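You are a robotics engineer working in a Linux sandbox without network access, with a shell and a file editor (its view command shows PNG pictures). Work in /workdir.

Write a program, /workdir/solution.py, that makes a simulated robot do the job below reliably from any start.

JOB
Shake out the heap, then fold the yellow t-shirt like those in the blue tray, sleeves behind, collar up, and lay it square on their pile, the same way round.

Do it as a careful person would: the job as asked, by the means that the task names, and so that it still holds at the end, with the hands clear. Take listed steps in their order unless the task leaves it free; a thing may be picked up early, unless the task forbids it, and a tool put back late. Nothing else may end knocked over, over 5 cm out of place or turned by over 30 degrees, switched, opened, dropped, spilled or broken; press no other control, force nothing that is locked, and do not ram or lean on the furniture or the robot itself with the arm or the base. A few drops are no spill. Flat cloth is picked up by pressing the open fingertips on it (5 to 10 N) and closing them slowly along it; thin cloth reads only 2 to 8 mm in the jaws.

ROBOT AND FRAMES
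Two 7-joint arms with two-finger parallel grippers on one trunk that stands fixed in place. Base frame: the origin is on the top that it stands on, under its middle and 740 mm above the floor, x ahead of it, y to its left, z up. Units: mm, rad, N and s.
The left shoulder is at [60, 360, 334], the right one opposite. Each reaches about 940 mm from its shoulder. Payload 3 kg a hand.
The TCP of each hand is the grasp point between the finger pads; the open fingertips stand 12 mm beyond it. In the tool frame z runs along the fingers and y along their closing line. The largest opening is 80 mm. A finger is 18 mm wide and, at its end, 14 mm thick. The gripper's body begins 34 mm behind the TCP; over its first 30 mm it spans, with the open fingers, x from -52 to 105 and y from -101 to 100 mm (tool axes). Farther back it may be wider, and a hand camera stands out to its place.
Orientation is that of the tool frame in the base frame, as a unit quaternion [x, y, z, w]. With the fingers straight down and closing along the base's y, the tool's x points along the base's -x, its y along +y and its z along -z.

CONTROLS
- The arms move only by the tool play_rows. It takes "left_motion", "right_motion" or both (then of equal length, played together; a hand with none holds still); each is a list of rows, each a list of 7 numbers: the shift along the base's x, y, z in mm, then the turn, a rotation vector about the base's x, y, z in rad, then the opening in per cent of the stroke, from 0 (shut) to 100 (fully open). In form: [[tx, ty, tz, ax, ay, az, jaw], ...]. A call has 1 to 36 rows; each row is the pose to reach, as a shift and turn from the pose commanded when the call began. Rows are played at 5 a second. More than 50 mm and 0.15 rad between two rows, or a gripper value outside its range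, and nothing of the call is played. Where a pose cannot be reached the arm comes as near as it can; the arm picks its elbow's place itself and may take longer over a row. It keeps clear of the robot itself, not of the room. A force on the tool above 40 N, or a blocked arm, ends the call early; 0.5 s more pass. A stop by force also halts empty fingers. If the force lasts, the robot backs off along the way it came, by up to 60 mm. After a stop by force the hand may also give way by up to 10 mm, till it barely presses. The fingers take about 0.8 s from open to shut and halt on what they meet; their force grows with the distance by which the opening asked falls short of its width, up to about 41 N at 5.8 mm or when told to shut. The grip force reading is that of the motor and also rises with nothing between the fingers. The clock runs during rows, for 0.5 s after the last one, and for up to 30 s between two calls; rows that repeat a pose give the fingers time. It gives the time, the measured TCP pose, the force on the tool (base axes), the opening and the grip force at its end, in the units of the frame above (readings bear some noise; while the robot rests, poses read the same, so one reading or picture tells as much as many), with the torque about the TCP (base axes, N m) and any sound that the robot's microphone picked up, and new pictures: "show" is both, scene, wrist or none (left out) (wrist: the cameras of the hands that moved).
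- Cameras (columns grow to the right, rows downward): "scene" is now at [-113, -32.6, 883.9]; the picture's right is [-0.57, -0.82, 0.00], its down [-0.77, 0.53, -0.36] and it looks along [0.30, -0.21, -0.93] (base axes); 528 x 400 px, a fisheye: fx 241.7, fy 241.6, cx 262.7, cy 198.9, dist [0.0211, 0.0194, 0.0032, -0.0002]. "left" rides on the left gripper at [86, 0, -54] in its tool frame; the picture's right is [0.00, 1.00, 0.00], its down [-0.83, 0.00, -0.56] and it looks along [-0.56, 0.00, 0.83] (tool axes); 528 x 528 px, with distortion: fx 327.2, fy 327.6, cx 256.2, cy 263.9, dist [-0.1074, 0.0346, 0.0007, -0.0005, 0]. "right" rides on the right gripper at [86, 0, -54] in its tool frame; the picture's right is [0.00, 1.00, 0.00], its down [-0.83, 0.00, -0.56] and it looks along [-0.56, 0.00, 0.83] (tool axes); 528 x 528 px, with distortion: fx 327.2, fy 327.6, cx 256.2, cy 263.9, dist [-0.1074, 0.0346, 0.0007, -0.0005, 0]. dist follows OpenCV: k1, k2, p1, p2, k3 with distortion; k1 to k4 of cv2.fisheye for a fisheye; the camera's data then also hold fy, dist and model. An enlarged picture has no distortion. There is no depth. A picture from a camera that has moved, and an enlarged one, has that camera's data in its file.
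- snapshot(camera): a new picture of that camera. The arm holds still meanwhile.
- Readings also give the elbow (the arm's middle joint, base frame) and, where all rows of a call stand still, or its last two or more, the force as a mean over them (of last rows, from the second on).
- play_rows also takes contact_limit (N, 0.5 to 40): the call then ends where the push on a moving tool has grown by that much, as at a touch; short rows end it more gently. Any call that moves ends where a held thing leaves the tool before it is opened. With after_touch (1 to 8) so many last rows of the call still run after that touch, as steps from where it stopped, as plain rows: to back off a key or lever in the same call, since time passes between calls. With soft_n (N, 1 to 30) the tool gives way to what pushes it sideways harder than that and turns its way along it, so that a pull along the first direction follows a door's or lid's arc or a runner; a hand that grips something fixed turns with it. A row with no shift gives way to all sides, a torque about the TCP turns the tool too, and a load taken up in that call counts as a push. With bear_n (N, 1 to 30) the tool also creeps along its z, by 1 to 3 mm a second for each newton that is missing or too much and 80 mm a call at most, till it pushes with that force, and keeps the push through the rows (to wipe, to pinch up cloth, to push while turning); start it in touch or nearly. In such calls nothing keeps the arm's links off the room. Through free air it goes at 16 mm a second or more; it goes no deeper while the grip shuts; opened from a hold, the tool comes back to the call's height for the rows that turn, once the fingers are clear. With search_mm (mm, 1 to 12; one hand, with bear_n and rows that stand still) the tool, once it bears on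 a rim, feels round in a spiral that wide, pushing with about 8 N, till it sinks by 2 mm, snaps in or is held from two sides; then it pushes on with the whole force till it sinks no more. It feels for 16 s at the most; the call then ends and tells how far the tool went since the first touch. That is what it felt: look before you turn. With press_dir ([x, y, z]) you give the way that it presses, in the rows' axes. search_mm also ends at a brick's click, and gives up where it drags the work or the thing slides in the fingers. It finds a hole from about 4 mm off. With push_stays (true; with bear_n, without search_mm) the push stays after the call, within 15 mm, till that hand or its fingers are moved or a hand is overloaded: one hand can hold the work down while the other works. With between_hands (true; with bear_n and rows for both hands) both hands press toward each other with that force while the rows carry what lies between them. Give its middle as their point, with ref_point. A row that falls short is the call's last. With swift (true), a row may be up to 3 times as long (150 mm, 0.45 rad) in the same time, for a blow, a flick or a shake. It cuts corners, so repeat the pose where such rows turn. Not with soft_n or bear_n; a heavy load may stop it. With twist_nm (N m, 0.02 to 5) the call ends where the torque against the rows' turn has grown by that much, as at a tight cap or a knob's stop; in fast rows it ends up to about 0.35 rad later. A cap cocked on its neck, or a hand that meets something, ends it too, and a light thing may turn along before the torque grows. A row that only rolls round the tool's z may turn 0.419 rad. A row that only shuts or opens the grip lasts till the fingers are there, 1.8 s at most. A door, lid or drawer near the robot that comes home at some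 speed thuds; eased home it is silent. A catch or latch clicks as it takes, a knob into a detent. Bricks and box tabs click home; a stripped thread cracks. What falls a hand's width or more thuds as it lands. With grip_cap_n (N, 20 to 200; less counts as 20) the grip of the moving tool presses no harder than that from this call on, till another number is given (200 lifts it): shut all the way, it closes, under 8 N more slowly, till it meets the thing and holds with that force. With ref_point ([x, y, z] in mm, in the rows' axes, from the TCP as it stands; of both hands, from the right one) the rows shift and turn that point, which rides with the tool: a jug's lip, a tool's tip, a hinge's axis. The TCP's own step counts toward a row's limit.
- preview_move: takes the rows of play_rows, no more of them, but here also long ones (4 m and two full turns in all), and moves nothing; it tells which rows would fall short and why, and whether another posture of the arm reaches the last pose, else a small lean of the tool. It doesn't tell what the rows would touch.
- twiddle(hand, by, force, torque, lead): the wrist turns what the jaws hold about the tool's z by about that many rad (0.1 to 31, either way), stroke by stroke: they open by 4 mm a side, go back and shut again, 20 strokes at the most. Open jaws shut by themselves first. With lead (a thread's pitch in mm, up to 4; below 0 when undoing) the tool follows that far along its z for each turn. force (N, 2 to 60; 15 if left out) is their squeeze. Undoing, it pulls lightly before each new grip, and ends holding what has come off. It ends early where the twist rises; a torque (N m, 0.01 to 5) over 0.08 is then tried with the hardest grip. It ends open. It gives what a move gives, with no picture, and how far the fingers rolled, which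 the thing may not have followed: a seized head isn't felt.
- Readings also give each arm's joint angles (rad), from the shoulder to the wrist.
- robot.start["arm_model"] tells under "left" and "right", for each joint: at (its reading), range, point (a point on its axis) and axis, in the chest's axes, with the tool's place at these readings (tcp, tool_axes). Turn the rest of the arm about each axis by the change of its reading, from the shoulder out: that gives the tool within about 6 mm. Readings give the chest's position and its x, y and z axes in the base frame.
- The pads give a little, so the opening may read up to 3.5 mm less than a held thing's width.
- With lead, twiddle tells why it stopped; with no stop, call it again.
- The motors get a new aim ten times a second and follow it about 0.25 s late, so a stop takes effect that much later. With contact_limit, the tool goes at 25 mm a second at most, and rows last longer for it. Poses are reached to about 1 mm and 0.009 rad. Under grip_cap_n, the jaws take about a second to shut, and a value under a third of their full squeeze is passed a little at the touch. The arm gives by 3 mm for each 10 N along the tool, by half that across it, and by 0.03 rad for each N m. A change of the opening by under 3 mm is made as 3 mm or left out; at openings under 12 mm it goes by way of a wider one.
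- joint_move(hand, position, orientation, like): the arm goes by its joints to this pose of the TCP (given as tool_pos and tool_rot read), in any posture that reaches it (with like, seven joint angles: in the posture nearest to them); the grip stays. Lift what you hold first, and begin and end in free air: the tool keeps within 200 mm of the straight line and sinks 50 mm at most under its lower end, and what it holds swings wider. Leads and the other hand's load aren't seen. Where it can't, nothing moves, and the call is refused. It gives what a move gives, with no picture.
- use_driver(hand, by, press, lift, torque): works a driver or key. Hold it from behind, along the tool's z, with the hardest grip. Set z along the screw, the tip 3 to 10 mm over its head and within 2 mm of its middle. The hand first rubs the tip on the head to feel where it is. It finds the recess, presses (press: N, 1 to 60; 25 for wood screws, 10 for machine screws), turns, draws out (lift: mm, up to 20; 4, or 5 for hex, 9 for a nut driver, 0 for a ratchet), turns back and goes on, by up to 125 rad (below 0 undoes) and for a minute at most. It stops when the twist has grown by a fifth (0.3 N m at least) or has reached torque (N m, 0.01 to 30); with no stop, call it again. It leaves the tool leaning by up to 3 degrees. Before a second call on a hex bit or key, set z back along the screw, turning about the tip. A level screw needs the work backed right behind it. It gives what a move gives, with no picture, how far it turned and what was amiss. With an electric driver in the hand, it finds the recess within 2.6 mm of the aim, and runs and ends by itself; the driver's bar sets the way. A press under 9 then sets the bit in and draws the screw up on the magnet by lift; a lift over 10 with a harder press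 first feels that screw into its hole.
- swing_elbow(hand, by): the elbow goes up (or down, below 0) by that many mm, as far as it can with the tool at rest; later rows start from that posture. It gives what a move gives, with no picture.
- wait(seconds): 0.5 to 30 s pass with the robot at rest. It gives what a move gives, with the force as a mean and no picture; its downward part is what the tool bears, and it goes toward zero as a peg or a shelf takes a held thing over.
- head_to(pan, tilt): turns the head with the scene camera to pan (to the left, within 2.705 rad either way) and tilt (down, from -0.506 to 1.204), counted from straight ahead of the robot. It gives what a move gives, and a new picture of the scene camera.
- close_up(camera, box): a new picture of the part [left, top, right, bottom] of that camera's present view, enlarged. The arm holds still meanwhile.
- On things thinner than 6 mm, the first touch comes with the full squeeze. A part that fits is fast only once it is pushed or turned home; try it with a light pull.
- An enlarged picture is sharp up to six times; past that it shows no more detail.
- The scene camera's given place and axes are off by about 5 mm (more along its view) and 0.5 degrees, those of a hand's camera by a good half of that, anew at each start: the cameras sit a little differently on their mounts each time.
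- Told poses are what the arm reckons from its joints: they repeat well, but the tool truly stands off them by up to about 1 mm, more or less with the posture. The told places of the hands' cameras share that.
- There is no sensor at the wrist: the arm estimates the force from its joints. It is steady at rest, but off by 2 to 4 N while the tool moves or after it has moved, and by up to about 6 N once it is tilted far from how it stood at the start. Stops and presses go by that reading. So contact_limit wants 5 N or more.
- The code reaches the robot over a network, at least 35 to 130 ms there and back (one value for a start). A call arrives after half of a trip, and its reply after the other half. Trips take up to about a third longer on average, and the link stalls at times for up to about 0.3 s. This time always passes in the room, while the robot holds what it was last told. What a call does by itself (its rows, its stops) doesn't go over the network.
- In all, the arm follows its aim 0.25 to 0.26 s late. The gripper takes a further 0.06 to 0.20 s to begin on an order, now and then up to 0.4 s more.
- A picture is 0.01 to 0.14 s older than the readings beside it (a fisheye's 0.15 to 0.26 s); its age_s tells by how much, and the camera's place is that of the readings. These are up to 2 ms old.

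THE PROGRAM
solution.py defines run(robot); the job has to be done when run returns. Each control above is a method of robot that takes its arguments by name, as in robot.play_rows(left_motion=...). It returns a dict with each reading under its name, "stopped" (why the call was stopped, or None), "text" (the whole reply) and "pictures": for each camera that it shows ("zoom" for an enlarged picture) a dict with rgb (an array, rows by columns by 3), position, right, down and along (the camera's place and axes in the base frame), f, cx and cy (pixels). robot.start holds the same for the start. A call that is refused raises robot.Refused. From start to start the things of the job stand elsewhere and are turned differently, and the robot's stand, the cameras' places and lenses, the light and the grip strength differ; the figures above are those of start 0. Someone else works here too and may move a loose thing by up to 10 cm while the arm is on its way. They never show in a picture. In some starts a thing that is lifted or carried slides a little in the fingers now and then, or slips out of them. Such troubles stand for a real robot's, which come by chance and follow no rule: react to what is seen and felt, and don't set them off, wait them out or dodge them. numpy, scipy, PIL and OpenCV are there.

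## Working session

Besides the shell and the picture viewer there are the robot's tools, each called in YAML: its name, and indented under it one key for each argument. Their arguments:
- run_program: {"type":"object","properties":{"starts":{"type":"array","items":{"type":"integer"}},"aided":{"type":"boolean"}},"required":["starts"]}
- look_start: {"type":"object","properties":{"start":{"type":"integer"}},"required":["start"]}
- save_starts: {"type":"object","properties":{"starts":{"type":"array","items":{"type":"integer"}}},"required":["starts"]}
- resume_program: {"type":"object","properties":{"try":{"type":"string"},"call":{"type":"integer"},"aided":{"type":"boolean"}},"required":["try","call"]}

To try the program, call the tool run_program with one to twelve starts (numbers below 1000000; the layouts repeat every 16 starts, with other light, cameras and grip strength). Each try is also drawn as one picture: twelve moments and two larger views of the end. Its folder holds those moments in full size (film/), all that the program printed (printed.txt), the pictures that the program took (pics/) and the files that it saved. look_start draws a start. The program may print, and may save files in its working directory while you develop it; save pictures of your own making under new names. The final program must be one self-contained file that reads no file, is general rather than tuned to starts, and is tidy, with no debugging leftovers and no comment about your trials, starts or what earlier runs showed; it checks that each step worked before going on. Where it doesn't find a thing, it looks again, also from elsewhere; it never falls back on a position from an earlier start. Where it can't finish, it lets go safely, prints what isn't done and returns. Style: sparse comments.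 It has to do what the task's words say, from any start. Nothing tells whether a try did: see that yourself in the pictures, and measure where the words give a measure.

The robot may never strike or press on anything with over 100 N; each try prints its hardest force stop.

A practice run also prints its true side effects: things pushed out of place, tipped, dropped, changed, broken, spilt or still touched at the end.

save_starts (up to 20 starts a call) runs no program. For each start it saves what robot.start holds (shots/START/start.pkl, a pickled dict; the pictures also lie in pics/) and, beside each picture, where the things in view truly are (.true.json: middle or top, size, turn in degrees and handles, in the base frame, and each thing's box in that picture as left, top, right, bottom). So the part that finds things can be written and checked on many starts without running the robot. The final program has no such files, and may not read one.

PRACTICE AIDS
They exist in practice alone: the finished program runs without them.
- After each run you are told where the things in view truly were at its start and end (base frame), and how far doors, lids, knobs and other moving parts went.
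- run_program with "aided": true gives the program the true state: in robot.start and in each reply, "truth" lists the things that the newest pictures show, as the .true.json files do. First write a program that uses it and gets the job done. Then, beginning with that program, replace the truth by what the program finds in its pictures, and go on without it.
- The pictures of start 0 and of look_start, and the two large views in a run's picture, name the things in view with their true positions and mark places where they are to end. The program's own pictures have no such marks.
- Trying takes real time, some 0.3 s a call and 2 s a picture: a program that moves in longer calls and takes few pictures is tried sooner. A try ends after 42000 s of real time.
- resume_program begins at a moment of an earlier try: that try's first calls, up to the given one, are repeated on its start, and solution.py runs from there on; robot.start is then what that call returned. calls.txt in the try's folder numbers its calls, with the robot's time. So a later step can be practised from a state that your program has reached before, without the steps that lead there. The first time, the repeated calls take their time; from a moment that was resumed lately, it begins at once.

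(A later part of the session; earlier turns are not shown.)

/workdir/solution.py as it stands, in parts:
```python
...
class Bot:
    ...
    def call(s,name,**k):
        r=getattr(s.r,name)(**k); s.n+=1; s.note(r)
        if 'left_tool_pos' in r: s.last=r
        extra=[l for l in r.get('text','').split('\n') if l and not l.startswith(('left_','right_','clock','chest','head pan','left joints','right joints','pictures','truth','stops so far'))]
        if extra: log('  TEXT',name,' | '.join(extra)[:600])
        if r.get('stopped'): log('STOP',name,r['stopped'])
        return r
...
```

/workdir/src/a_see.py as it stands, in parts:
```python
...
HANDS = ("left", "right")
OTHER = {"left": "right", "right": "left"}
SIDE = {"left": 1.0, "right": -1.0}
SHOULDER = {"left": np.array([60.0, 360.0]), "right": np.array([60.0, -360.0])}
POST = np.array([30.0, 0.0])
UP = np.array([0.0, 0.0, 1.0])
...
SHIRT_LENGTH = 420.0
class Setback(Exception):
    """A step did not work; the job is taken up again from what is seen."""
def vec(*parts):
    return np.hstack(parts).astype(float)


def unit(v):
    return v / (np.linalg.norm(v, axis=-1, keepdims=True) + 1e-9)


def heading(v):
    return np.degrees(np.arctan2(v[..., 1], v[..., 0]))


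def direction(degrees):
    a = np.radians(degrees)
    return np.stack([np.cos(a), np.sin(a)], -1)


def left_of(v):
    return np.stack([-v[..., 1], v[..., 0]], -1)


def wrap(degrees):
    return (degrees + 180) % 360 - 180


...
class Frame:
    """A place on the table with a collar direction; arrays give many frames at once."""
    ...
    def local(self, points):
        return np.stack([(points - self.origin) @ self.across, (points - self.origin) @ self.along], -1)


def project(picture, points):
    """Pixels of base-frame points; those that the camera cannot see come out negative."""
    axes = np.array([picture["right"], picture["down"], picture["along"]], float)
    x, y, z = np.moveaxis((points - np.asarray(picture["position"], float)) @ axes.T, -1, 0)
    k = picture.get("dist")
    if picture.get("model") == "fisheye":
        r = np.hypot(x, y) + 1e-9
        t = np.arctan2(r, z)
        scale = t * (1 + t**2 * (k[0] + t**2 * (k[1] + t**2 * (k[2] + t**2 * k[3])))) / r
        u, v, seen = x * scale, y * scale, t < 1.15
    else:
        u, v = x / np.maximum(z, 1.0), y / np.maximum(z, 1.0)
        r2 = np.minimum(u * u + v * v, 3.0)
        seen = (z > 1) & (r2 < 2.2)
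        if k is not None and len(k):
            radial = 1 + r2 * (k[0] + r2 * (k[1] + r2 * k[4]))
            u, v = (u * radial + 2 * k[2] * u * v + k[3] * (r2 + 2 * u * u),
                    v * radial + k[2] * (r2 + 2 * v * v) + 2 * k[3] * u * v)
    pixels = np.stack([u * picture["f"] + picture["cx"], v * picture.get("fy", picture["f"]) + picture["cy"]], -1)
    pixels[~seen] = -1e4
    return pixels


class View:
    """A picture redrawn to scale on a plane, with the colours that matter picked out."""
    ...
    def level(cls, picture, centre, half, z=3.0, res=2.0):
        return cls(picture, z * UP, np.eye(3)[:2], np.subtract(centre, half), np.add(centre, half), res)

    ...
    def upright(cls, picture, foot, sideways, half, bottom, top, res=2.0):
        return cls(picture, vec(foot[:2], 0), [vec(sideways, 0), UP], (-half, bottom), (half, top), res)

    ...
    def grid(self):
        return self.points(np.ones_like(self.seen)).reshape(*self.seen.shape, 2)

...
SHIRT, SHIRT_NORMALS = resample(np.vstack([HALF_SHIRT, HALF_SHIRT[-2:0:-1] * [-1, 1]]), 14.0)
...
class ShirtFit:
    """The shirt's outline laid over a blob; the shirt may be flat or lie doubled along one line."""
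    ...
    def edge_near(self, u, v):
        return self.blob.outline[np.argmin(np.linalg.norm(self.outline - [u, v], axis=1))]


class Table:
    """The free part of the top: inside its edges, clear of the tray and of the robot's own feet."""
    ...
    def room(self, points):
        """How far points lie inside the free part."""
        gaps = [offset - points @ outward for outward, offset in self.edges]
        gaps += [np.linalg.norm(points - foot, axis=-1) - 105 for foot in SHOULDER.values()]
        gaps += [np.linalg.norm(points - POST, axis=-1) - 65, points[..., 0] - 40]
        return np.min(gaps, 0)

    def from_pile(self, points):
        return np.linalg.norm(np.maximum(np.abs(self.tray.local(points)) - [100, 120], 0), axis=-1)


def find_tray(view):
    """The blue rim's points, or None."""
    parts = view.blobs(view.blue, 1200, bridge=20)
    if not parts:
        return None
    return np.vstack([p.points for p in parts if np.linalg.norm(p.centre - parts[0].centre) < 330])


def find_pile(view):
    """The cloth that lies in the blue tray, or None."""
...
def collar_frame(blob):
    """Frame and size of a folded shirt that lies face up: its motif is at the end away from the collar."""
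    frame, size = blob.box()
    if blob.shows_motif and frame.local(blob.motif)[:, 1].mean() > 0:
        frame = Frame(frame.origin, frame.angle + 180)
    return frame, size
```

View /workdir/view/m.png

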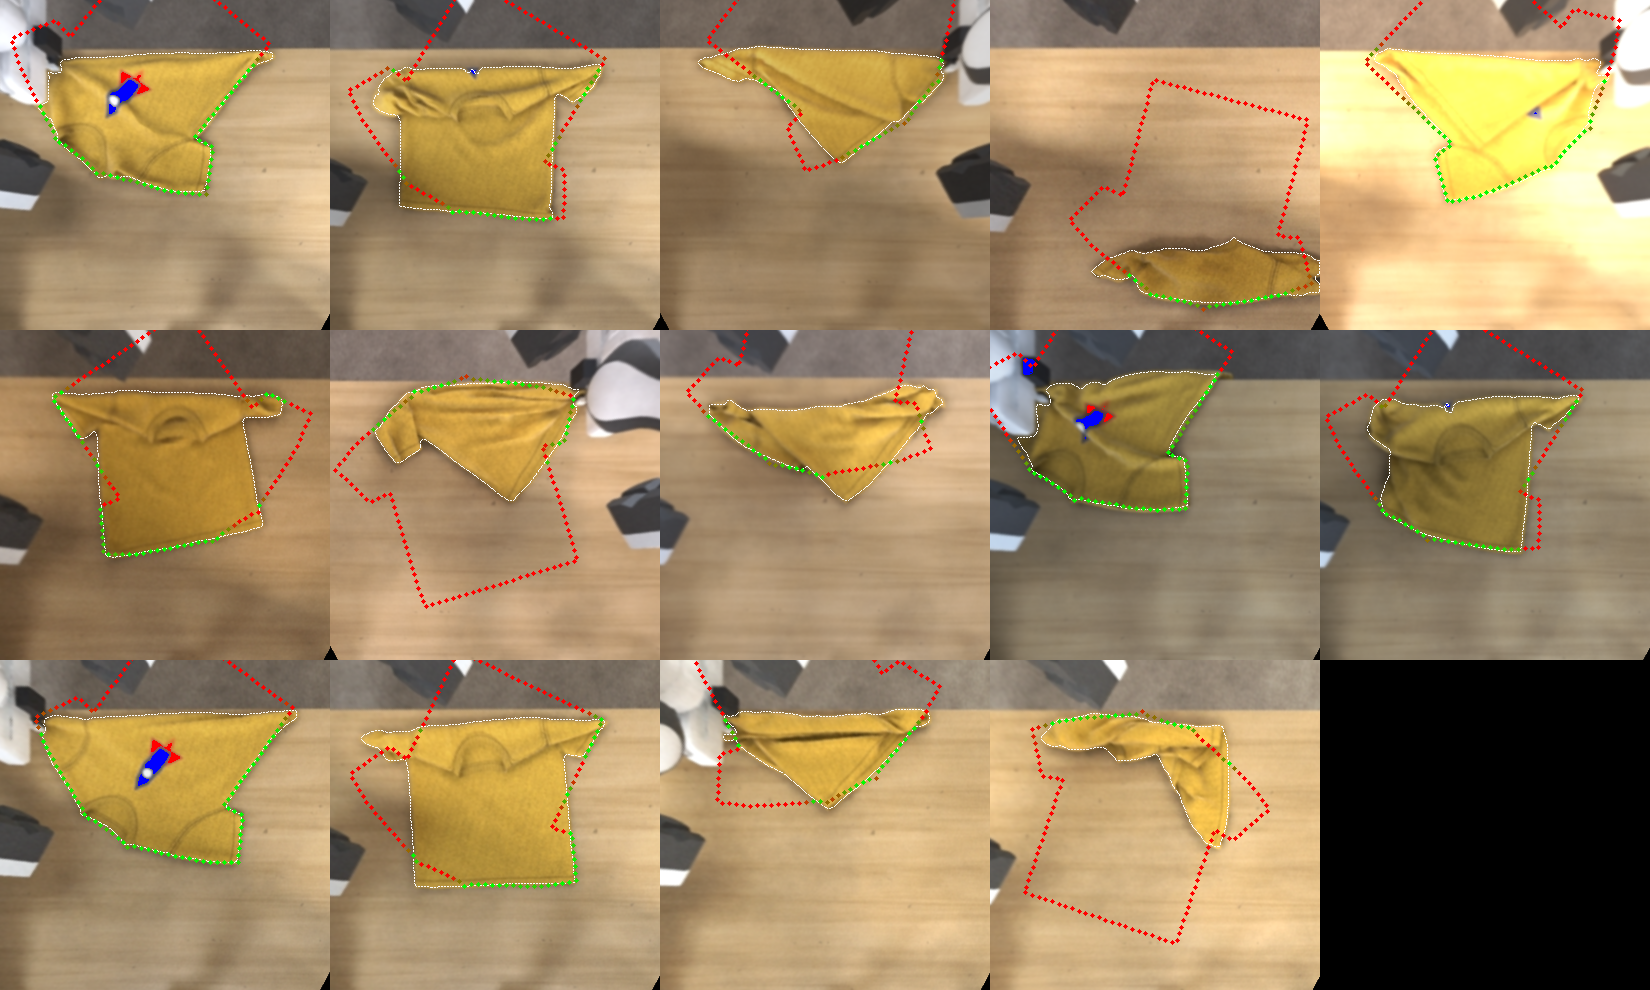

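```bash
cd /workdir; cat > src/b_move.py <<'E'


FAST, BRISK, EASY, SLOW = 115.0, 70.0, 45.0, 14.0  # mm a row
FINGERS_DOWN = Rotation.from_quat([0, 1, 0, 0])
TIP = 12.0
# Balls (x, y, z, radius) that fill the hand and wrist, in the tool frame.
HAND_BALLS = np.array([(0, 0, -10, 28), (0, 68, -70, 38), (0, -68, -70, 38), (0, 0, -70, 42),
                       (80, 0, -70, 35), (0, 0, -150, 50), (0, 0, -220, 54)], float)


def at(place=None, turn=None, jaw=None, rows=1):
    """A waypoint: TCP place, (yaw, pitch, roll) from fingers down, opening in mm. What is left out stays."""
    blank = [np.nan] * 3
    return vec(blank if place is None else place, blank if turn is None else turn, np.nan if jaw is None else jaw, rows)


def rotation(turn):
    return Rotation.from_euler("ZYX", turn, degrees=True) * FINGERS_DOWN


def balls(poses):
    return poses[:, None, :3] + np.einsum("nij,bj->nbi", rotation(poses[:, 3:6]).as_matrix(), HAND_BALLS[:, :3])


def radius(hand, place):
    return np.linalg.norm(place[..., :2] - SHOULDER[hand], axis=-1)


def azimuth(hand, place):
    return heading(place[..., :2] - SHOULDER[hand])


def easy_yaw(hand, place):
    """The yaw that leaves the last joint in the middle of its range."""
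    return azimuth(hand, place) - 45 * SIDE[hand]


def wrist_strain(hand, place, lean):
    """How far the wrist is out of its easy range, with the fingers leaning outward by that much."""
    a = np.radians(lean)
    out = radius(hand, place) - 207 * np.sin(a) - 88 * np.cos(a)
    up = place[2] + 207 * np.cos(a) - 88 * np.sin(a) - 333
    return np.maximum(np.hypot(out, up) - 680, 0) + np.maximum(240 - np.hypot(out, max(up, 0)), 0)


def leaning(hand, place, yaw, level=False):
    """The turn with that yaw, leant no more than reach needs; level keeps both fingertips at one height."""
    leans = np.arange(-30.0, 46, 2)
    lean = np.radians(leans[np.argmin(wrist_strain(hand, place, leans) + 0.05 * np.abs(leans))])
    ahead, aside = np.sin(lean) * direction(azimuth(hand, place) - yaw)
    roll = np.degrees(np.arcsin(aside))
    return vec(yaw, -np.degrees(np.arctan2(ahead, np.cos(lean))), np.clip(roll, -5, 5) if level else roll)


def reach_cost(hand, place):
    r = radius(hand, place)
    return (np.maximum(320 - r, 0)**2 + np.maximum(r - 730, 0)**2
            + 2 * np.maximum(175 - np.linalg.norm(place - POST, axis=-1), 0)**2)


def pair_cost(left, right):
    """Grows as two hands get out of easy reach or into the way of each other's arm."""
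    apart = np.linalg.norm(left - right, axis=-1)
    cost = reach_cost("left", left) + reach_cost("right", right)
    for hand, own, other in (("left", left, right), ("right", right, left)):
        arm = unit(own - SHOULDER[hand])
        aside = -SIDE[hand] * np.sum((other - own) * left_of(arm), -1)
        beyond = np.maximum(np.sum((other - own) * arm, -1), 0)
        clear = np.where(beyond > 0, np.hypot(beyond, np.maximum(aside, 0)) + np.minimum(aside, 0), aside)
        cost = cost + np.maximum(np.minimum(0.95 * apart, 220) - clear, 0)**2
    return cost


def back_to_back(places):
    """Yaws that point the cameras away from each other, the jaws closing across the line between the hands."""
    yaw = wrap(heading(places["left"][:2] - places["right"][:2]) - 90)
    return {"left": yaw - 90, "right": yaw + 90}


class Arms:
    def __init__(self, robot):
        self.robot, self.state = robot, robot.start
        self.aim = {}
        for hand in HANDS:
            self.reset(hand)

    def reset(self, hand):
        turn = (self.turn(hand) * FINGERS_DOWN.inv()).as_euler("ZYX", degrees=True)
        self.aim[hand] = vec(self.place(hand), turn, min(self.gap(hand), 80))

    def place(self, hand):
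        return np.array(self.state[hand + "_tool_pos"], float)

    def turn(self, hand):
        return Rotation.from_quat(self.state[hand + "_tool_rot"])

    def gap(self, hand):
        return self.state[hand + "_finger_gap"]

    def holds(self, hand):
        return self.aim[hand][6] == 0 and self.gap(hand) > 0.6

    def call(self, name, **arguments):
        try:
            reply = getattr(self.robot, name)(**arguments)
        except self.robot.Refused as refusal:
            raise Setback(f"{name} was refused: {refusal}") from refusal
        if "left_tool_pos" in reply:
            self.state = reply
        return reply

    def picture(self, camera):
        picture = self.call("snapshot", camera=camera)["pictures"][camera]
        return dict(picture, last_row=350) if camera in HANDS else picture

    def enlarged(self, scene, point, half):
        """A close-up of the scene camera around a point."""
        middle = project(scene, point[None])[0]
        reach = np.clip(half * scene["f"] / np.linalg.norm(point - scene["position"]), 30, 190)
        rows, columns = scene["rgb"].shape[:2]
        middle = np.clip(middle, reach, [columns - reach, rows - reach])
        box = [int(b) for b in (*(middle - reach), *(middle + reach))]
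        return self.call("close_up", camera="scene", box=box)["pictures"]["zoom"]

    def plan(self, paths, step):
        """One pose a row for each hand, the hands passing their waypoints together."""
        poses = {hand: [self.aim[hand]] for hand in paths}
        for k in range(max(map(len, paths.values()))):
            goals, rows = {}, 1
            for hand, path in paths.items():
                start, waypoint = poses[hand][-1], path[k] if k < len(path) else at()
                goals[hand] = np.where(np.isnan(waypoint[:7]), start, waypoint[:7])
                change = goals[hand] - start
                rows = max(rows, waypoint[7], np.linalg.norm(change[:3]) / step,
                           1.1 * np.linalg.norm(change[3:6]) / (7.5 * max(1, step / EASY)))
            for hand, goal in goals.items():
                start = poses[hand][-1]
                least = min(radius(hand, start), radius(hand, goal), 330)
                for pose in np.linspace(start, goal, int(np.ceil(rows - 1e-6)) + 1)[1:]:
                    pose[:2] += unit(pose[:2] - SHOULDER[hand]) * max(least - radius(hand, pose), 0)
                    poses[hand].append(pose)
        return {hand: np.array(p[1:]) for hand, p in poses.items()}

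    def rows(self, poses):
        return {hand + "_motion": np.c_[p[:, :3] - self.place(hand),
                                        (rotation(p[:, 3:6]) * self.turn(hand).inv()).as_rotvec(),
                                        np.clip(p[:, 6] / 0.8, 0, 100)].tolist() for hand, p in poses.items()}

    def hand_gap(self, poses):
        left, right = (balls(poses.get(hand, self.aim[hand][None])) for hand in HANDS)
        sizes = HAND_BALLS[:, 3]
        return np.min(np.linalg.norm(left[:, :, None] - right[:, None], axis=-1) - sizes[:, None] - sizes)

    def can_reach(self, paths):
        poses = self.plan(paths, 140.0)
        rows = {name: r[:36] for name, r in self.rows(poses).items()}
        try:
            return "every row is in reach" in self.call("preview_move", **rows)["text"]
        except Setback:
            return False

    def move(self, paths, step=FAST, **options):
        poses = self.plan(paths, step)
        if self.hand_gap(poses) < min(5, self.hand_gap({}) - 1):
            return self.move_in_turn(paths, step)
        if step > EASY:
            options["swift"] = True
        while len(next(iter(poses.values()))):
            turned = np.max([np.abs(p[:, 3:6] - self.aim[hand][3:6]).sum(1) for hand, p in poses.items()], 0)
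            count = min(36, int(np.argmax(np.r_[turned, 999] > 170)))
            self.play({hand: p[:count] for hand, p in poses.items()}, options)
            poses = {hand: p[count:] for hand, p in poses.items()}

    def move_in_turn(self, paths, step):
        clear = [hand for hand in paths if self.hand_gap(self.plan({hand: paths[hand]}, step)) > 5]
        if len(paths) < 2 or not clear or any(map(self.holds, HANDS)):
            raise Setback("the hands would meet")
        for hand in (clear[0], OTHER[clear[0]]):
            self.move({hand: paths[hand]}, step)

    def play(self, poses, options):
        reply = self.call("play_rows", **self.rows(poses), **options)
        short = False
        for hand, p in poses.items():
            p = np.vstack([self.aim[hand], p])
            miss = (np.linalg.norm(p[:, :3] - self.place(hand), axis=1)
                    + 100 * (rotation(p[:, 3:6]) * self.turn(hand).inv()).magnitude())
            if miss[-1] > 22 or reply["stopped"]:
                nearest = p[len(p) - 1 - np.argmin(miss[::-1])]
                self.aim[hand], short = vec(self.place(hand), nearest[3:]), True
            else:
                self.aim[hand] = p[-1]
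        if short:
            raise Setback(reply["stopped"] or "a pose was out of reach")
E
cat > src/c_job.py <<'E'


HANG = np.array([450.0, 0.0, 740.0])
HOLD_HEIGHT = 480.0
P = dict(grip_u=125, w=30, over=-4, zrel=24, sweep=0, roll=0, cross="collar", cw=36, czrel=34, csweep=0, croll=0, carry="side", kw=50, kover=3, kz=12, extra=25)  #DEV


def choose_place(table, outline, held, pairs, ways):
    """Where and which way to lay the shirt down, as a frame headed the way that the hands drag it.

    Points are (towards the left hand, along the drag). The outline has to be on the free top; held
    lists places of the hands that lay it, pairs those of later grips, for which the hands may swap.
    """
    grids = np.meshgrid(np.arange(100.0, 720, 20), np.arange(-340.0, 341, 20), np.arange(-80.0, 81, 10), ways)
    x, y, angle, way = (g.ravel() for g in grids)
    origin, ahead = np.c_[x, y], direction(angle)
    leftward, forward = left_of(ahead), ahead * way[:, None]

    def world(point):
        return origin + point[0] * leftward + point[1] * forward

    cost = 0.003 * np.sum((world((0, -200)) - [420, 0])**2, 1) + 0.05 * angle**2
    for *point, weight in outline:
        cost += weight * np.maximum(25 - table.room(world(point)), 0)**2
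    for left, right in held:
        cost += pair_cost(world(left), world(right))
    keep = np.argsort(cost)[:3000]
    origin, leftward, forward, cost = origin[keep], leftward[keep], forward[keep], cost[keep]
    for steps in pairs:
        places = [(world(a), world(b)) for a, b in steps]
        cost += np.minimum(sum(pair_cost(a, b) for a, b in places), sum(pair_cost(b, a) for a, b in places))
        cost += sum(0.5 * np.maximum(115 - table.from_pile(p), 0)**2 for p in places[0])
    best = np.argmin(cost)
    note("place", origin[best], int(heading(forward[best])), "cost", int(cost[best]))  #DEV
    return Frame(origin[best], heading(forward[best])), leftward[best]


def share_out(*steps):
    """Which hand takes which of two points, given their places over a move."""
    straight = sum(pair_cost(a, b) for a, b in steps) <= sum(pair_cost(b, a) for a, b in steps)
    return dict(zip(HANDS, (0, 1) if straight else (1, 0)))


def outermost(blob, towards, outward, inset, among=None):
    """Edge point, facing outward, next to the farthest spot towards a side that lies that far inside."""
    depth = cv2.distanceTransform(blob.mask.astype(np.uint8), cv2.DIST_L2, 5) * blob.view.res
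    spots = blob.view.points(depth >= inset)
    if among is not None:
        spots = spots[among(spots)]
    if not len(spots):
        raise Setback("there is no edge to take")
    return edge_from(blob, spots[np.argmax(spots @ towards)], outward)


def edge_from(blob, spot, outward):
    line = spot + np.arange(0.0, 300)[:, None] * outward
    return line[np.argmin(blob.holds(line))]


def crossing(rays):
    """The point nearest to several (start, direction) rays."""
    sums = [np.eye(3) - np.outer(along, along) for _, along in rays]
    return np.linalg.solve(sum(sums), sum(m @ start for m, (start, _) in zip(sums, rays)))


def ray_to(picture, point):
    start = np.asarray(picture["position"], float)
    return start, unit(point - start)


class Job:
    def __init__(self, robot):
        self.arms = Arms(robot)
        self.scene = self.table = self.pile = self.pile_size = self.pile_top = self.pile_hand = None
        self.shirt_at = None

    # Looking

    def waiting(self, hand):
        return at((400, 370 * SIDE[hand], 290), (-45 * SIDE[hand], 0, 0))

    def look_down(self, centre, height, hand=None, back=60.0):
        """A picture from a hand camera above a place, the other hand keeping out of the way."""
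        hand = hand or min(HANDS, key=lambda h: abs(radius(h, centre) - 480))
        yaw = azimuth(hand, centre)
        choices = []
        for behind in np.arange(-120.0, 360, 20):
            turn = vec(yaw, min(22 - np.degrees(np.arctan2(behind, height)), 30), 0)
            place = vec(centre - behind * direction(yaw), height) - rotation(turn).apply([86, 0, -54])
            strain = wrist_strain(hand, place, -turn[1]) + max(330 - radius(hand, place), 0)
            choices.append((strain + 0.1 * abs(behind - back), place, turn))
        _, place, turn = min(choices, key=lambda c: c[0])
        self.arms.move({hand: [at(place, turn)], OTHER[hand]: [self.waiting(OTHER[hand])]})
        return self.arms.picture(hand)

    def overview(self, pan=0.0):
        self.arms.move({h: [at((345, 590 * SIDE[h], 420), (0, 0, 0))] for h in HANDS})
        self.scene = self.arms.call("head_to", pan=pan, tilt=0.95)["pictures"]["scene"]
        return self.scene

    def survey(self):
        for pan in (0.0, 0.6, -0.6):
            rim = find_tray(View.level(self.overview(pan), (450, 0), (650, 1000), z=10, res=4))
            if rim is not None and self.measure_pile((rim.min(0) + rim.max(0)) / 2):
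                self.table = Table(View.level(self.scene, (450, 0), (650, 950), z=0, res=4), self.pile)
                note("edges", [(int(heading(n)), int(o)) for n, o in self.table.edges])  #DEV
                if pan:
                    self.overview()
                self.shirt_at = self.spot_shirt(self.scene)
                return
        raise Setback("the tray with the pile was not found")

    def measure_pile(self, centre):
        """Place, size and height of the pile, the height from two views of its motif."""
        self.pile_hand = min(HANDS, key=lambda h: radius(h, centre))
        rays = []
        for height, back in ((450, 330), (450, 330), (400, 0), (400, 0)):
            if len(rays) == (back == 0):
                picture = self.look_down(centre, height, self.pile_hand, back)
                pile = find_pile(View.level(picture, centre, (320, 320), z=24))
                if pile is not None:
                    centre = pile.centre
                if pile is not None and pile.whole and pile.shows_motif:
                    self.pile, self.pile_size = collar_frame(pile)
                    rays.append(ray_to(picture, vec(pile.motif.mean(0), 24)))
                    draw("pile", pile)  #DEV
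        if len(rays) == 2:
            self.pile_top = float(np.clip(crossing(rays)[2], 15, 120))
            note("pile", self.pile.origin.round(), round(wrap(self.pile.angle)), self.pile_size.round(), "top", round(self.pile_top, 1))  #DEV
        return len(rays) == 2

    def loose_cloths(self, view):
        off_pile = self.table.from_pile(view.grid()) > 14
        return [b for b in view.cloths(6000, off_pile) if self.table.room(b.centre) > -130]

    def spot_shirt(self, scene):
        cloths = self.loose_cloths(View.level(scene, (450, 0), (650, 950), z=30, res=4))
        return cloths[0].centre if cloths else None

    def see_shirt(self, height=620.0, z=3.0):
        """The whole shirt as a hand camera sees it from above."""
        for attempt in range(5):
            if self.shirt_at is None:
                self.shirt_at = self.spot_shirt(self.overview((0.0, 0.0, 0.5, -0.5, 0.0)[attempt]))
            if self.shirt_at is not None:
                picture = self.look_down(self.shirt_at, height)
                cloths = self.loose_cloths(View.level(picture, self.shirt_at, (400, 400), z))
                self.shirt_at = (cloths[0].outline.min(0) + cloths[0].outline.max(0)) / 2 if cloths else None
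                if cloths and (cloths[0].whole or attempt > 1):
                    return cloths[0]
                height = max(height, 620.0)
        raise Setback("the shirt was not found")

    # Gripping

    def pinch(self, edges, outward, yaws, width, over, height=TIP - 1):
        """Press the open fingers on the cloth at these edge points and draw them together.

        The inner finger stays put while the outer one, which starts that far over the edge, sweeps in.
        """
        starts = {h: e + outward[h] * (over - width / 2) for h, e in edges.items()}
        grips = {h: s - outward[h] * width / 2 for h, s in starts.items()}
        turns = {h: leaning(h, vec(s, height), yaws[h], level=True) for h, s in starts.items()}
        low = {h: height + 9 * np.sin(np.radians(abs(t[1]))) + TIP * (np.cos(np.radians(t[1])) - 1) for h, t in turns.items()}
        self.arms.move({h: [at(vec(s, 110), turns[h], width), at(vec(s, 45)), at()] for h, s in starts.items()})
        self.arms.move({h: [at(vec(s, low[h]), rows=3), at(vec(grips[h], low[h]), jaw=0, rows=5), at()]
                        for h, s in starts.items()}, EASY)
        peek(self, "pinch")  #DEV
        self.check_grip(*edges)
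        return grips

    def check_grip(self, *hands):
        for hand in hands:
            if not self.arms.holds(hand):
                raise Setback(f"the {hand} hand has no cloth")

    def release(self, hands, opening, sweep=(0.0, 0.0)):
        paths = {}
        for hand in hands:
            place = self.arms.aim[hand][:3] + vec(sweep, 0)
            paths[hand] = [at(jaw=opening), at(place, rows=3)][:1 + np.any(sweep)] + [at(place + 80 * UP)]
        self.arms.move(paths, EASY)

    def free_yaws(self, hand, place, yaws):
        """Those yaws, each in its usable turn and the best first, that keep the hand off the robot's feet."""
        middle = easy_yaw(hand, place)
        yaws = middle + wrap(np.asarray(yaws, float) - middle)
        body = balls(np.array([vec(place, 0, yaw, 0, 0) for yaw in yaws]))[:, :5, :2]
        gaps = np.minimum(radius(hand, body) - 190, np.linalg.norm(body - POST, axis=-1) - 125).min(1)
        off = np.abs(yaws - middle)
        cost = 0.2 * off + 4 * np.maximum(off - 135, 0) + 2 * np.maximum(-gaps, 0)
        return yaws[np.argsort(cost)], np.sort(cost)

    # Shaking out

    def take_up(self, blob, attempt):
        """Take the heap by its top, or a flatter tangle by a corner, and hang it up."""
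        arms = self.arms
        if blob.area < 60000 and attempt < 2:
            hand = min(HANDS, key=lambda h: abs(radius(h, blob.centre) - 480))
            place = vec(blob.centre, (62, 32)[attempt])
            yaws, _ = self.free_yaws(hand, blob.centre, easy_yaw(hand, place) + np.arange(0, 360, 30))
            paths = [[at(place + 90 * UP, leaning(hand, place, yaw), 48), at(place)] for yaw in yaws[:4]]
            path = next((p for p in paths if arms.can_reach({hand: p})), paths[0])
            arms.move({hand: [path[0], at()]})
            arms.move({hand: [path[1], at(jaw=0)]}, EASY)
            self.check_grip(hand)
        else:
            costs = np.array([reach_cost(h, blob.outline) for h in HANDS])
            far = np.linalg.norm(blob.outline - blob.centre, axis=1) - np.sqrt(costs.min(0))
            far -= 3 * np.maximum(30 - self.table.room(blob.outline), 0) + np.maximum(115 - self.table.from_pile(blob.outline), 0)
            corner = blob.outline[np.argmax(far)]
            hand = min(HANDS, key=lambda h: abs(radius(h, corner) - 480))
            outward = unit(corner - blob.centre)
            yaw = self.free_yaws(hand, corner, heading(outward) + np.array([90, -90]))[0][0]
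            arms.move({OTHER[hand]: [self.waiting(OTHER[hand])]})
            self.pinch({hand: corner}, {hand: outward}, {hand: yaw}, 36, -8)
        above = vec(arms.place(hand)[:2], 480)
        self.hang_up(hand, [at(above, leaning(hand, above, arms.aim[hand][3]))])
        return hand

    def hang_up(self, holder, first=()):
        catcher = OTHER[holder]
        side = SIDE[catcher]
        ready = at((HANG[0] + 130, HANG[1] + 240 * side, 340), (-110 * side, -80, 0), 80)
        self.arms.move({holder: [*first, at(HANG, (60 * side, -40, 0)), at()],
                        catcher: [*[self.waiting(catcher) for _ in first], ready]}, 90.0)
        self.check_grip(holder)

    def sight_tip(self, catcher, near):
        """A ray to the cloth just above the lowest tip of the hanging shirt."""
        picture = self.arms.picture(catcher)
        sideways = left_of(unit(near[:2] - np.asarray(picture["position"])[:2]))
        view = View.upright(picture, near, sideways, 200, 120, 560)
        cloths = [b for b in view.cloths(1500) if abs(b.centre[0]) < 130]
        if not cloths:
            raise Setback("the hanging shirt was not seen")
        points = cloths[0].points
        tip = points[np.argmin(points[:, 1])]
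        band = points[(np.abs(points[:, 1] - tip[1] - 24) < 5) & (np.abs(points[:, 0] - tip[0]) < 45)]
        spot = view.origin + vec(band[:, 0].mean(), tip[1] + 24) @ view.axes
        draw("tip", cloths[0], marks=[vec(band[:, 0].mean(), tip[1] + 24)], upright=True)  #DEV
        return ray_to(picture, spot), spot

    def catch_tip(self, holder):
        """The free hand takes the lowest tip of the hanging shirt; gives the distance between the grips."""
        arms, catcher = self.arms, OTHER[holder]
        side = SIDE[catcher]
        for attempt in range(3):
            if attempt:
                arms.move({catcher: [at(arms.place(catcher) + [0, 150 * side, 0], jaw=80)]})
                self.hang_up(holder)
            first, spot = self.sight_tip(catcher, HANG)
            arms.move({catcher: [at((spot[0], HANG[1] + 165 * side, spot[2] + 15), (-90 * side, -90, 0))]})
            second, spot = self.sight_tip(catcher, vec(spot[0], HANG[1]))
            tip = crossing([first, second])
            tip[:2] = HANG[:2] + np.clip(tip[:2] - HANG[:2], -90, 90)
            note("tip", tip.round()); peek(self, "hang")  #DEV
            turn = (-90 * side, -102, 0)
            arms.move({catcher: [at(tip + [0, 80 * side, 0], turn), at(tip - [0, 4 * side, 0], rows=3), at(jaw=0)]}, EASY)
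            peek(self, "caught", catcher)  #DEV
            self.check_grip(holder)
            if arms.holds(catcher):
                return np.linalg.norm(arms.place(holder) - arms.place(catcher))
        raise Setback("the lowest tip was not caught")

    def hand_over(self, holder, length):
        catcher = OTHER[holder]
        self.arms.move({catcher: [at((HANG[0], HANG[1] + 70 * SIDE[catcher], 520), (-80 * SIDE[catcher], -55, 0))],
                        holder: [at((HANG[0], HANG[1] + (0.8 * length - 70) * SIDE[holder], 470), (-80 * SIDE[holder], -40, 0))]}, 90.0)
        self.check_grip(catcher)
        self.arms.move({holder: [at(jaw=80)]})
        self.hang_up(catcher)
        return catcher

    def shake_out(self, blob, attempt):
        """From corner to corner the shirt hangs open; laid down so, it shows its shoulders."""
        self.shirt_at = None
        holder = self.take_up(blob, attempt)
        length = self.catch_tip(holder)
        for _ in range(3):
            holder = self.hand_over(holder, length)
            length = self.catch_tip(holder)
            note("length", round(length))  #DEV
            if length > 410:
                break
        half = (length - 8) / 2
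        self.hold_out(half, [])
        s = SIDE[OTHER[holder]]
        outline = [(half, 0, 1), (-half, 0, 1), (0, -285, 2), (-138 * s, -305, 1), (205 * s, -126, 2), (-70 * s, -340, 0.3)]
        held = [((half, v), (-half, v)) for v in (0, -340)]
        frame, leftward = choose_place(self.table, outline, held, [[((0, -270), (195 * s, -120))]], (1, -1))
        self.lay(frame, leftward, half, 300, 40)
        self.shirt_at = frame.world(0, -150)

    def hold_out(self, half, first):
        """Hold the shirt stretched between the hands and shake it."""
        places = {h: vec(HANG[0], half * SIDE[h], HOLD_HEIGHT) for h in HANDS}
        self.arms.move({h: [*[w[h] for w in first], at(places[h], (-90 * SIDE[h], -10, 0)), at()] for h in HANDS}, BRISK)
        self.arms.move({h: [at(places[h] + shift) for shift in ([50, 0, 50], [-40, 0, -20], [50, 0, 50], [-40, 0, -20], [0, 0, 0])] + [at()]
                        for h in HANDS}, 140.0)
        self.check_grip(*HANDS)
        peek(self, "held")  #DEV

    def lay(self, frame, leftward, half, depth, drag):
        """Draw the hanging shirt onto the table so that it trails flat behind the hands."""
        ends = {h: frame.origin + half * SIDE[h] * leftward for h in HANDS}
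        yaws = back_to_back(ends)

        def waypoint(hand, behind, z):
            place = vec(ends[hand] - behind * frame.along, z)
            return at(place, leaning(hand, place, yaws[hand], level=z < 100))

        self.arms.move({h: [waypoint(h, depth + drag, depth + 70), at()] for h in HANDS}, BRISK)
        self.arms.move({h: [waypoint(h, depth + drag, depth + 35), waypoint(h, depth + drag - 80, depth - 35), waypoint(h, 0, 24)]
                        for h in HANDS}, EASY)
        self.check_grip(*HANDS)
        self.release(HANDS, 44)

    def lay_face_down(self, fit):
        """Lift the shirt by its shoulders, shake it and spread it with its motif underneath."""
        self.shirt_at = None
        frame, arms = fit.frame, self.arms
        points = [fit.edge_near(s * P["grip_u"], -10 - 0.42 * (P["grip_u"] - 62)) for s in (-1, 1)]
        edges = {h: points[k] for h, k in share_out(points).items()}
        yaws = back_to_back(edges)
        outward = direction(yaws["left"] + 90)
        outward *= np.sign(outward @ frame.along)
        draw("shoulders", fit.blob, fit, points)  #DEV
        grips = self.pinch(edges, dict.fromkeys(HANDS, outward), yaws, 30, -5)
        half = np.linalg.norm(grips["left"] - grips["right"]) / 2 + 2
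        self.hold_out(half, [{h: at(vec(g - 60 * outward, 230), leaning(h, vec(g - 60 * outward, 230), yaws[h])) for h, g in grips.items()}])
        chest = vec(HANG[0], 0, HOLD_HEIGHT - 110)
        view = View.upright(arms.enlarged(self.scene, chest, 230), chest, (0, 1), 260, 40, HOLD_HEIGHT)
        cloths = view.cloths()
        if not cloths:
            raise Setback("the held shirt was not seen")
        draw("face", cloths[0], upright=True)  #DEV
        way = -1 if cloths[0].shows_motif else 1
        outline = [(s * u, v + 62, weight) for s in (1, -1) for u, v, weight in
                   ((50, 0, 1), (130, -40, 1), (245, -110, 1), (160, -420, 2), (160, -300, 1), (0, -420, 1), (160, -455, 0.2))]
        held = [((half, v), (-half, v)) for v in (0, -395)]
        sides = [[((s * 215, -60), (s * 135, -340)), ((-s * 25, -60), (s * 55, -340))] for s in (1, -1)]
        ends = [[((75, 15), (-75, 15)), ((75, -340), (-75, -340))]]
        frame, leftward = choose_place(self.table, outline, held, sides + ends, (way,))
        self.lay(frame, leftward, half, 358, 40)
        self.shirt_at = frame.world(0, -150)

    # Folding

    def turn_over(self, points, outward, crease, width, height, sweep, roll):
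        """Fold two edge points over a line that lies that far along outward."""
        mirrored = [p - 2 * (p @ outward - crease) * outward for p in points]
        edges = {h: points[k] for h, k in share_out(points, mirrored).items()}
        apart = left_of(outward) * np.sign(left_of(outward) @ (edges["left"] - edges["right"]))
        yaws = back_to_back({"left": apart, "right": -apart})
        grips = self.pinch(edges, dict.fromkeys(HANDS, outward), yaws, width, P["over"])
        paths = {}
        for hand, grip in grips.items():
            arm = max(grip @ outward - crease, 15)
            hinge = grip - (grip @ outward - crease) * outward
            lifted = min(height - TIP - 4, 0.7 * arm)
            last = np.sqrt(arm**2 - lifted**2)
            top = max(0.65 * arm, 26) + TIP + 4
            tilt = roll * np.sign(left_of(direction(yaws[hand])) @ outward)
            paths[hand] = []
            for along, z, share in ((0.75 * arm, 0.7 * top + 5, 0), (0, top, 0.3), (-0.75 * last, max(0.7 * top + 5, lifted + TIP + 6), 0.8), (-last, lifted + TIP + 4, 1)):
                place = vec(hinge + along * outward, z)
                paths[hand].append(at(place, leaning(hand, place, yaws[hand], level=True) + [0, 0, tilt * share], rows=2))
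        self.arms.move(paths, EASY)
        peek(self, "over")  #DEV
        self.check_grip(*HANDS)
        self.release(HANDS, width + 10, -sweep * outward)

    def fold_side(self, fit, side, crease):
        frame, blob = fit.frame, fit.blob
        outward = side * frame.across
        sleeve = outermost(blob, outward + 0.15 * frame.along, outward, 12, lambda p: frame.local(p)[:, 1] > -215)
        hem = outermost(blob, outward - frame.along, outward, 14)
        draw("side", blob, fit, [sleeve, hem])  #DEV
        self.turn_over([sleeve, hem], outward, frame.origin @ outward + crease, P["w"], P["zrel"], P["sweep"], P["roll"])

    def fold(self, fit):
        """Sides and sleeves onto the back, then end over end."""
        width, length = self.pile_size
        frame = fit.frame
        self.shirt_at = frame.world(0, -SHIRT_LENGTH / 2)
        self.fold_side(fit, 1, width / 2)
        fit = ShirtFit(self.see_shirt())
        note("fit %.2f yoke %.2f body %.2f" % (fit.overlap, fit.yoke, fit.body), fit.frame.origin.round() - frame.origin.round(), round(wrap(fit.frame.angle - frame.angle)))  #DEV
        if np.linalg.norm(fit.frame.origin - frame.origin) > 25 or abs(wrap(fit.frame.angle - frame.angle)) > 8:
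            fit.frame = frame
        self.fold_side(fit, -1, width / 2)
        strip = self.see_shirt(z=6)
        frame, size = strip.box(frame.angle)
        note("strip", size.round())  #DEV
        end = 1 if P["cross"] == "collar" else -1
        outward = end * frame.along
        points = [edge_from(strip, frame.world(s * (size[0] / 2 - 22), 0), outward) for s in (-1, 1)]
        draw("strip", strip, marks=points)  #DEV
        crease = frame.world(0, size[1] / 2 - length + 4) @ outward
        self.turn_over(points, outward, crease, P["cw"], P["czrel"], P["csweep"], P["croll"])
        self.shirt_at = frame.world(0, -end * 100)
        parcel = self.see_shirt(450, z=10)
        frame, size = parcel.box(frame.angle + (180 if end > 0 else 0))
        note("parcel", size.round()); draw("parcel", parcel); peek(self, "parcel", point=vec(frame.origin, 10), half=170)  #DEV
        return parcel, frame, size

    # Stacking

    def stack(self, parcel, frame, size):
        arms, hand, pile = self.arms, self.pile_hand, self.pile
        flip = P["cross"] != "collar"
        width, over = P["kw"], P["kover"]
        choices = []
        for u, v in {"side": ((1, 0), (-1, 0)), "collar": ((0, 1),), "fold": ((0, -1),), "corner": ((1, -1), (-1, -1))}[P["carry"]]:
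            spot = np.array([u, v]) * size / 2
            normal = unit(np.array([u, v], float))
            mirror = np.array([-1 if flip else 1, 1])
            outward, landing = frame.world(*normal) - frame.origin, pile.world(*normal * mirror) - pile.origin
            edge = edge_from(parcel, frame.world(*(spot - 70 * normal)), outward)
            grip = edge + outward * (over - width)
            target = pile.world(*frame.local(grip) * mirror)
            depth = np.max((grip - parcel.outline) @ outward)
            swing = heading(landing) - heading(outward) + 180 * flip
            for yaw in heading(outward) + np.array([90, -90]):
                (pick,), (cost,) = self.free_yaws(hand, grip, [yaw])
                (put,), (more,) = self.free_yaws(hand, target, [yaw + swing])
                cost += more + np.sqrt(reach_cost(hand, grip) + reach_cost(hand, target)) + 0.1 * abs(put - pick)
                choices.append((cost, edge, outward, landing, target, depth, pick, put))
        cost, edge, outward, landing, target, depth, pick, put = min(choices, key=lambda c: c[0])
        note("carry cost", int(cost), edge.round(), target.round(), int(depth), int(pick), int(put))  #DEV
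        arms.move({OTHER[hand]: [self.waiting(OTHER[hand])]})
        grip = self.pinch({hand: edge}, {hand: outward}, {hand: pick}, width, over, P["kz"])[hand]
        floor = self.pile_top + TIP

        def waypoint(spot, z, yaw):
            return at(vec(spot, z), leaning(hand, vec(spot, z), yaw, level=z < floor + 30))

        arms.move({hand: [waypoint(grip - 0.15 * depth * outward, 0.45 * depth + TIP, pick), waypoint(grip - 0.6 * depth * outward, depth + TIP, pick),
                          waypoint(grip - 0.7 * depth * outward, floor + depth + 45, pick)]}, EASY)
        peek(self, "lifted", half=220)  #DEV
        start = target - (depth + P["extra"]) * landing
        arms.move({hand: [waypoint(start, floor + depth + 45, put)]}, EASY)
        peek(self, "carried", half=220)  #DEV
        self.check_grip(hand)
        arms.move({hand: [waypoint(start, floor + depth + 20, put), waypoint(start + 50 * landing, floor + depth - 25, put),
                          waypoint(target, floor + (16 if flip else 2), put)]}, 30.0)
        peek(self, "placed", half=220)  #DEV
        if flip:
            self.release([hand], width + 10, P["csweep"] * landing)
        else:
            opened = arms.aim[hand][:3] + vec(width / 2 * landing, 0)
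            arms.move({hand: [at(opened, jaw=width, rows=5), at(), at(opened + 80 * UP)]}, EASY)
        picture = self.look_down(pile.origin, 420, hand, 0)
        final = find_pile(View.level(picture, pile.origin, (250, 250), z=self.pile_top, res=1))
        draw("final", final, marks=[pile.world(u * 94, v * 114) for u in (1, -1) for v in (1, -1)])  #DEV
        peek(self, "final", point=vec(pile.origin, 40), half=190)  #DEV

    # The whole job

    def let_go(self):
        """Put down whatever is held, on the free top, and lift the hands clear."""
        arms = self.arms
        holding = [h for h in HANDS if arms.holds(h) and arms.place(h)[2] > 150]
        try:
            if holding:
                free = [h for h in HANDS if h != holding[0]]
                arms.move({h: [at(jaw=80)] for h in free})
                arms.move({h: [self.waiting(h)] for h in free})
                arms.move({holding[0]: [at((380, -40, 500), (-60 * SIDE[holding[0]], 0, 0)), at((330, -40, 110))]}, BRISK)
        except Setback as why:
            print("Could not put the shirt down:", why)
        try:
            arms.move({h: [at(jaw=60)] for h in HANDS})
            arms.move({h: [at(vec(arms.place(h)[:2], max(arms.place(h)[2], 200)))] for h in HANDS})
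        except Setback as why:
            print("Could not lift the hands:", why)
        self.shirt_at = None

    def advance(self, misses):
        """Look at the shirt and take the next step that its state calls for; True once it is stacked."""
        if self.table is None:
            self.survey()
        blob = self.see_shirt()
        fit = ShirtFit(blob) if blob.area > 60000 else None
        note("shirt area", int(blob.area), blob.shows_motif, fit and "fit %.2f yoke %.2f body %.2f" % (fit.overlap, fit.yoke, fit.body)); draw("state", blob, fit)  #DEV
        if fit is None or fit.overlap + fit.yoke < 1.5:
            if fit is None:
                blob = self.loose_cloths(View.level(blob.view.picture, blob.centre, (300, 300), z=40))[0]
            self.shake_out(blob, misses)
        elif fit.body < 0.7 or blob.shows_motif:
            self.lay_face_down(fit)
        else:
            self.stack(*self.fold(fit))
            return True
        return False


def run(robot):
    job = Job(robot)
    misses = 0
    for _ in range(12):
        try:
            if job.advance(misses):
                return
            misses = 0
        except Setback as why:
            print("Trying again:", why)
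            note("SETBACK", why); setback_hook(job)  #DEV
            misses += 1
            job.let_go()
    print("Not done: the shirt is not folded on the pile.")
E
cat > src/d_dev.py <<'E'


# ---- development harness ----
import os, time, traceback, pickle
_LOG = open("log.txt", "w"); _T0 = time.time(); _S = {"n": 0, "truth": None, "clock": 0, "calls": 0, "setbacks": 0}
class _Quit(Exception): pass
def note(*a): print("[%d %.0fs]" % (_S["calls"], _S["clock"]), *a, file=_LOG, flush=True)
def _save(tag, im):
    _S["n"] += 1; cv2.imwrite("d%02d_%s.png" % (_S["n"], tag), im)
def draw(tag, blob, fit=None, marks=(), upright=False):
    if blob is None: return
    v = blob.view
    if not upright:
        c = (blob.outline.min(0) + blob.outline.max(0)) / 2; h = max(np.ptp(blob.outline, axis=0).max() / 2 + 30, 170)
        v = View.level(v.picture, c, (h, h), v.origin[2], h / 200)
    o = np.clip(v.rgb, 0, 255).astype(np.uint8)[:, :, ::-1].copy(); o[~v.seen] //= 2
    px = lambda q: tuple(((q - v.low) / v.res).astype(int).tolist())
    for q in blob.outline[::3]: cv2.circle(o, px(q), 0, (255, 255, 255), -1)
    if fit is not None:
        for q, m in zip(fit.frame.world(SHIRT[:, :1], SHIRT[:, 1:]), fit.match): cv2.circle(o, px(q), 1, (0, int(255 * m), int(255 * (1 - m))), -1)
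    for q in marks: cv2.circle(o, px(q), 3, (255, 0, 255), -1)
    _save(tag, np.ascontiguousarray(o[::-1] if upright else np.rot90(o)[:, ::-1]))
    t = _S["truth"] or {}
    note("draw", _S["n"], tag, t.get("own_corners"), t.get("neck"), t.get("top_z"), t.get("lies_open"))
def peek(job, tag, camera=None, point=None, half=300):
    a = job.arms
    if camera: _save(tag, a.picture(camera)["rgb"][:, :, ::-1]); return
    if point is None:
        hs = [h for h in HANDS if a.aim[h][6] == 0] or HANDS
        point = np.mean([a.place(h) for h in hs], 0); point[2] = max(point[2] - 120, 0)
    _save(tag, a.enlarged(job.scene, point, half)["rgb"][:, :, ::-1])
    t = _S["truth"] or {}
    note("peek", _S["n"], tag, t.get("own_corners"), t.get("neck"), t.get("top_z"))
def setback_hook(job):
    _S["setbacks"] += 1
    if job.scene is not None: peek(job, "setback", half=400)
    if _S["setbacks"] > LIMITS["setbacks"]: raise _Quit()
class _Proxy:
    def __init__(s, robot): s.r = robot; s.start = robot.start; s.Refused = robot.Refused; s.see(robot.start)
    def see(s, r):
        for t in r.get("truth") or []:
            if t["name"] == "yellow t-shirt": _S["truth"] = t
        _S["clock"] = r.get("clock", _S["clock"])
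    def __getattr__(s, name):
        def f(**k):
            if _S["clock"] > LIMITS["clock"] or time.time() - _T0 > LIMITS["real"]: raise _Quit()
            try: r = getattr(s.r, name)(**k)
            except s.Refused as e: note("REFUSED", name, e); raise
            _S["calls"] += 1; s.see(r)
            extra = [l for l in r.get("text", "").split("\n") if l and not l.startswith(("left_", "right_", "clock", "chest", "head pan", "left joints", "right joints", "pictures", "truth", "stops so far", "taken", "stopped in")) and "times; it has" not in l]
            extra = [l for l in extra if not l.startswith(("played", "every row"))]
            if extra or r.get("stopped"): note("  TEXT", name, r.get("stopped"), " | ".join(extra)[:400])
            if name in ("play_rows", "joint_move"):
                note("  mv %.0f" % (time.time() - _T0), *["%s %s F%s g%.1f q%s" % (h[0], np.round(r[h + "_tool_pos"]).astype(int).tolist(), np.round(r[h + "_ft_force"]).astype(int).tolist(), r[h + "_finger_gap"], np.round(r[h + "_joint angles"], 1).tolist()) for h in HANDS if h + "_motion" in k or k.get("hand") == h])
            return r
        return f
_run = run
def run(robot):
    try: start = int(os.getcwd().split("start")[-1].split("_")[0])
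    except ValueError: start = -1
    P.update(VARIANTS.get(start, {})); note("start", start, VARIANTS.get(start))
    try: globals().get("dev_main", _run)(_Proxy(robot)); note("END")
    except _Quit: note("QUIT"); print("quit")
    except Exception: note(traceback.format_exc()); print("EXC")
E
cat > src/e_var.py <<'E'
LIMITS = dict(setbacks=2, clock=215, real=5400)
VARIANTS = {}
E
cat > dev/build.sh <<'E'
#!/bin/sh
cd /workdir
if [ "$1" = final ]; then cat src/a_see.py src/b_move.py src/c_job.py | grep -v '#DEV$' > solution.py
else cat src/a_see.py src/b_move.py src/c_job.py src/d_dev.py src/e_var.py > solution.py; fi
python3 -m py_compile solution.py && wc -l solution.py
E
chmod +x dev/build.sh; dev/build.sh
```

```text
1093 solution.py
```

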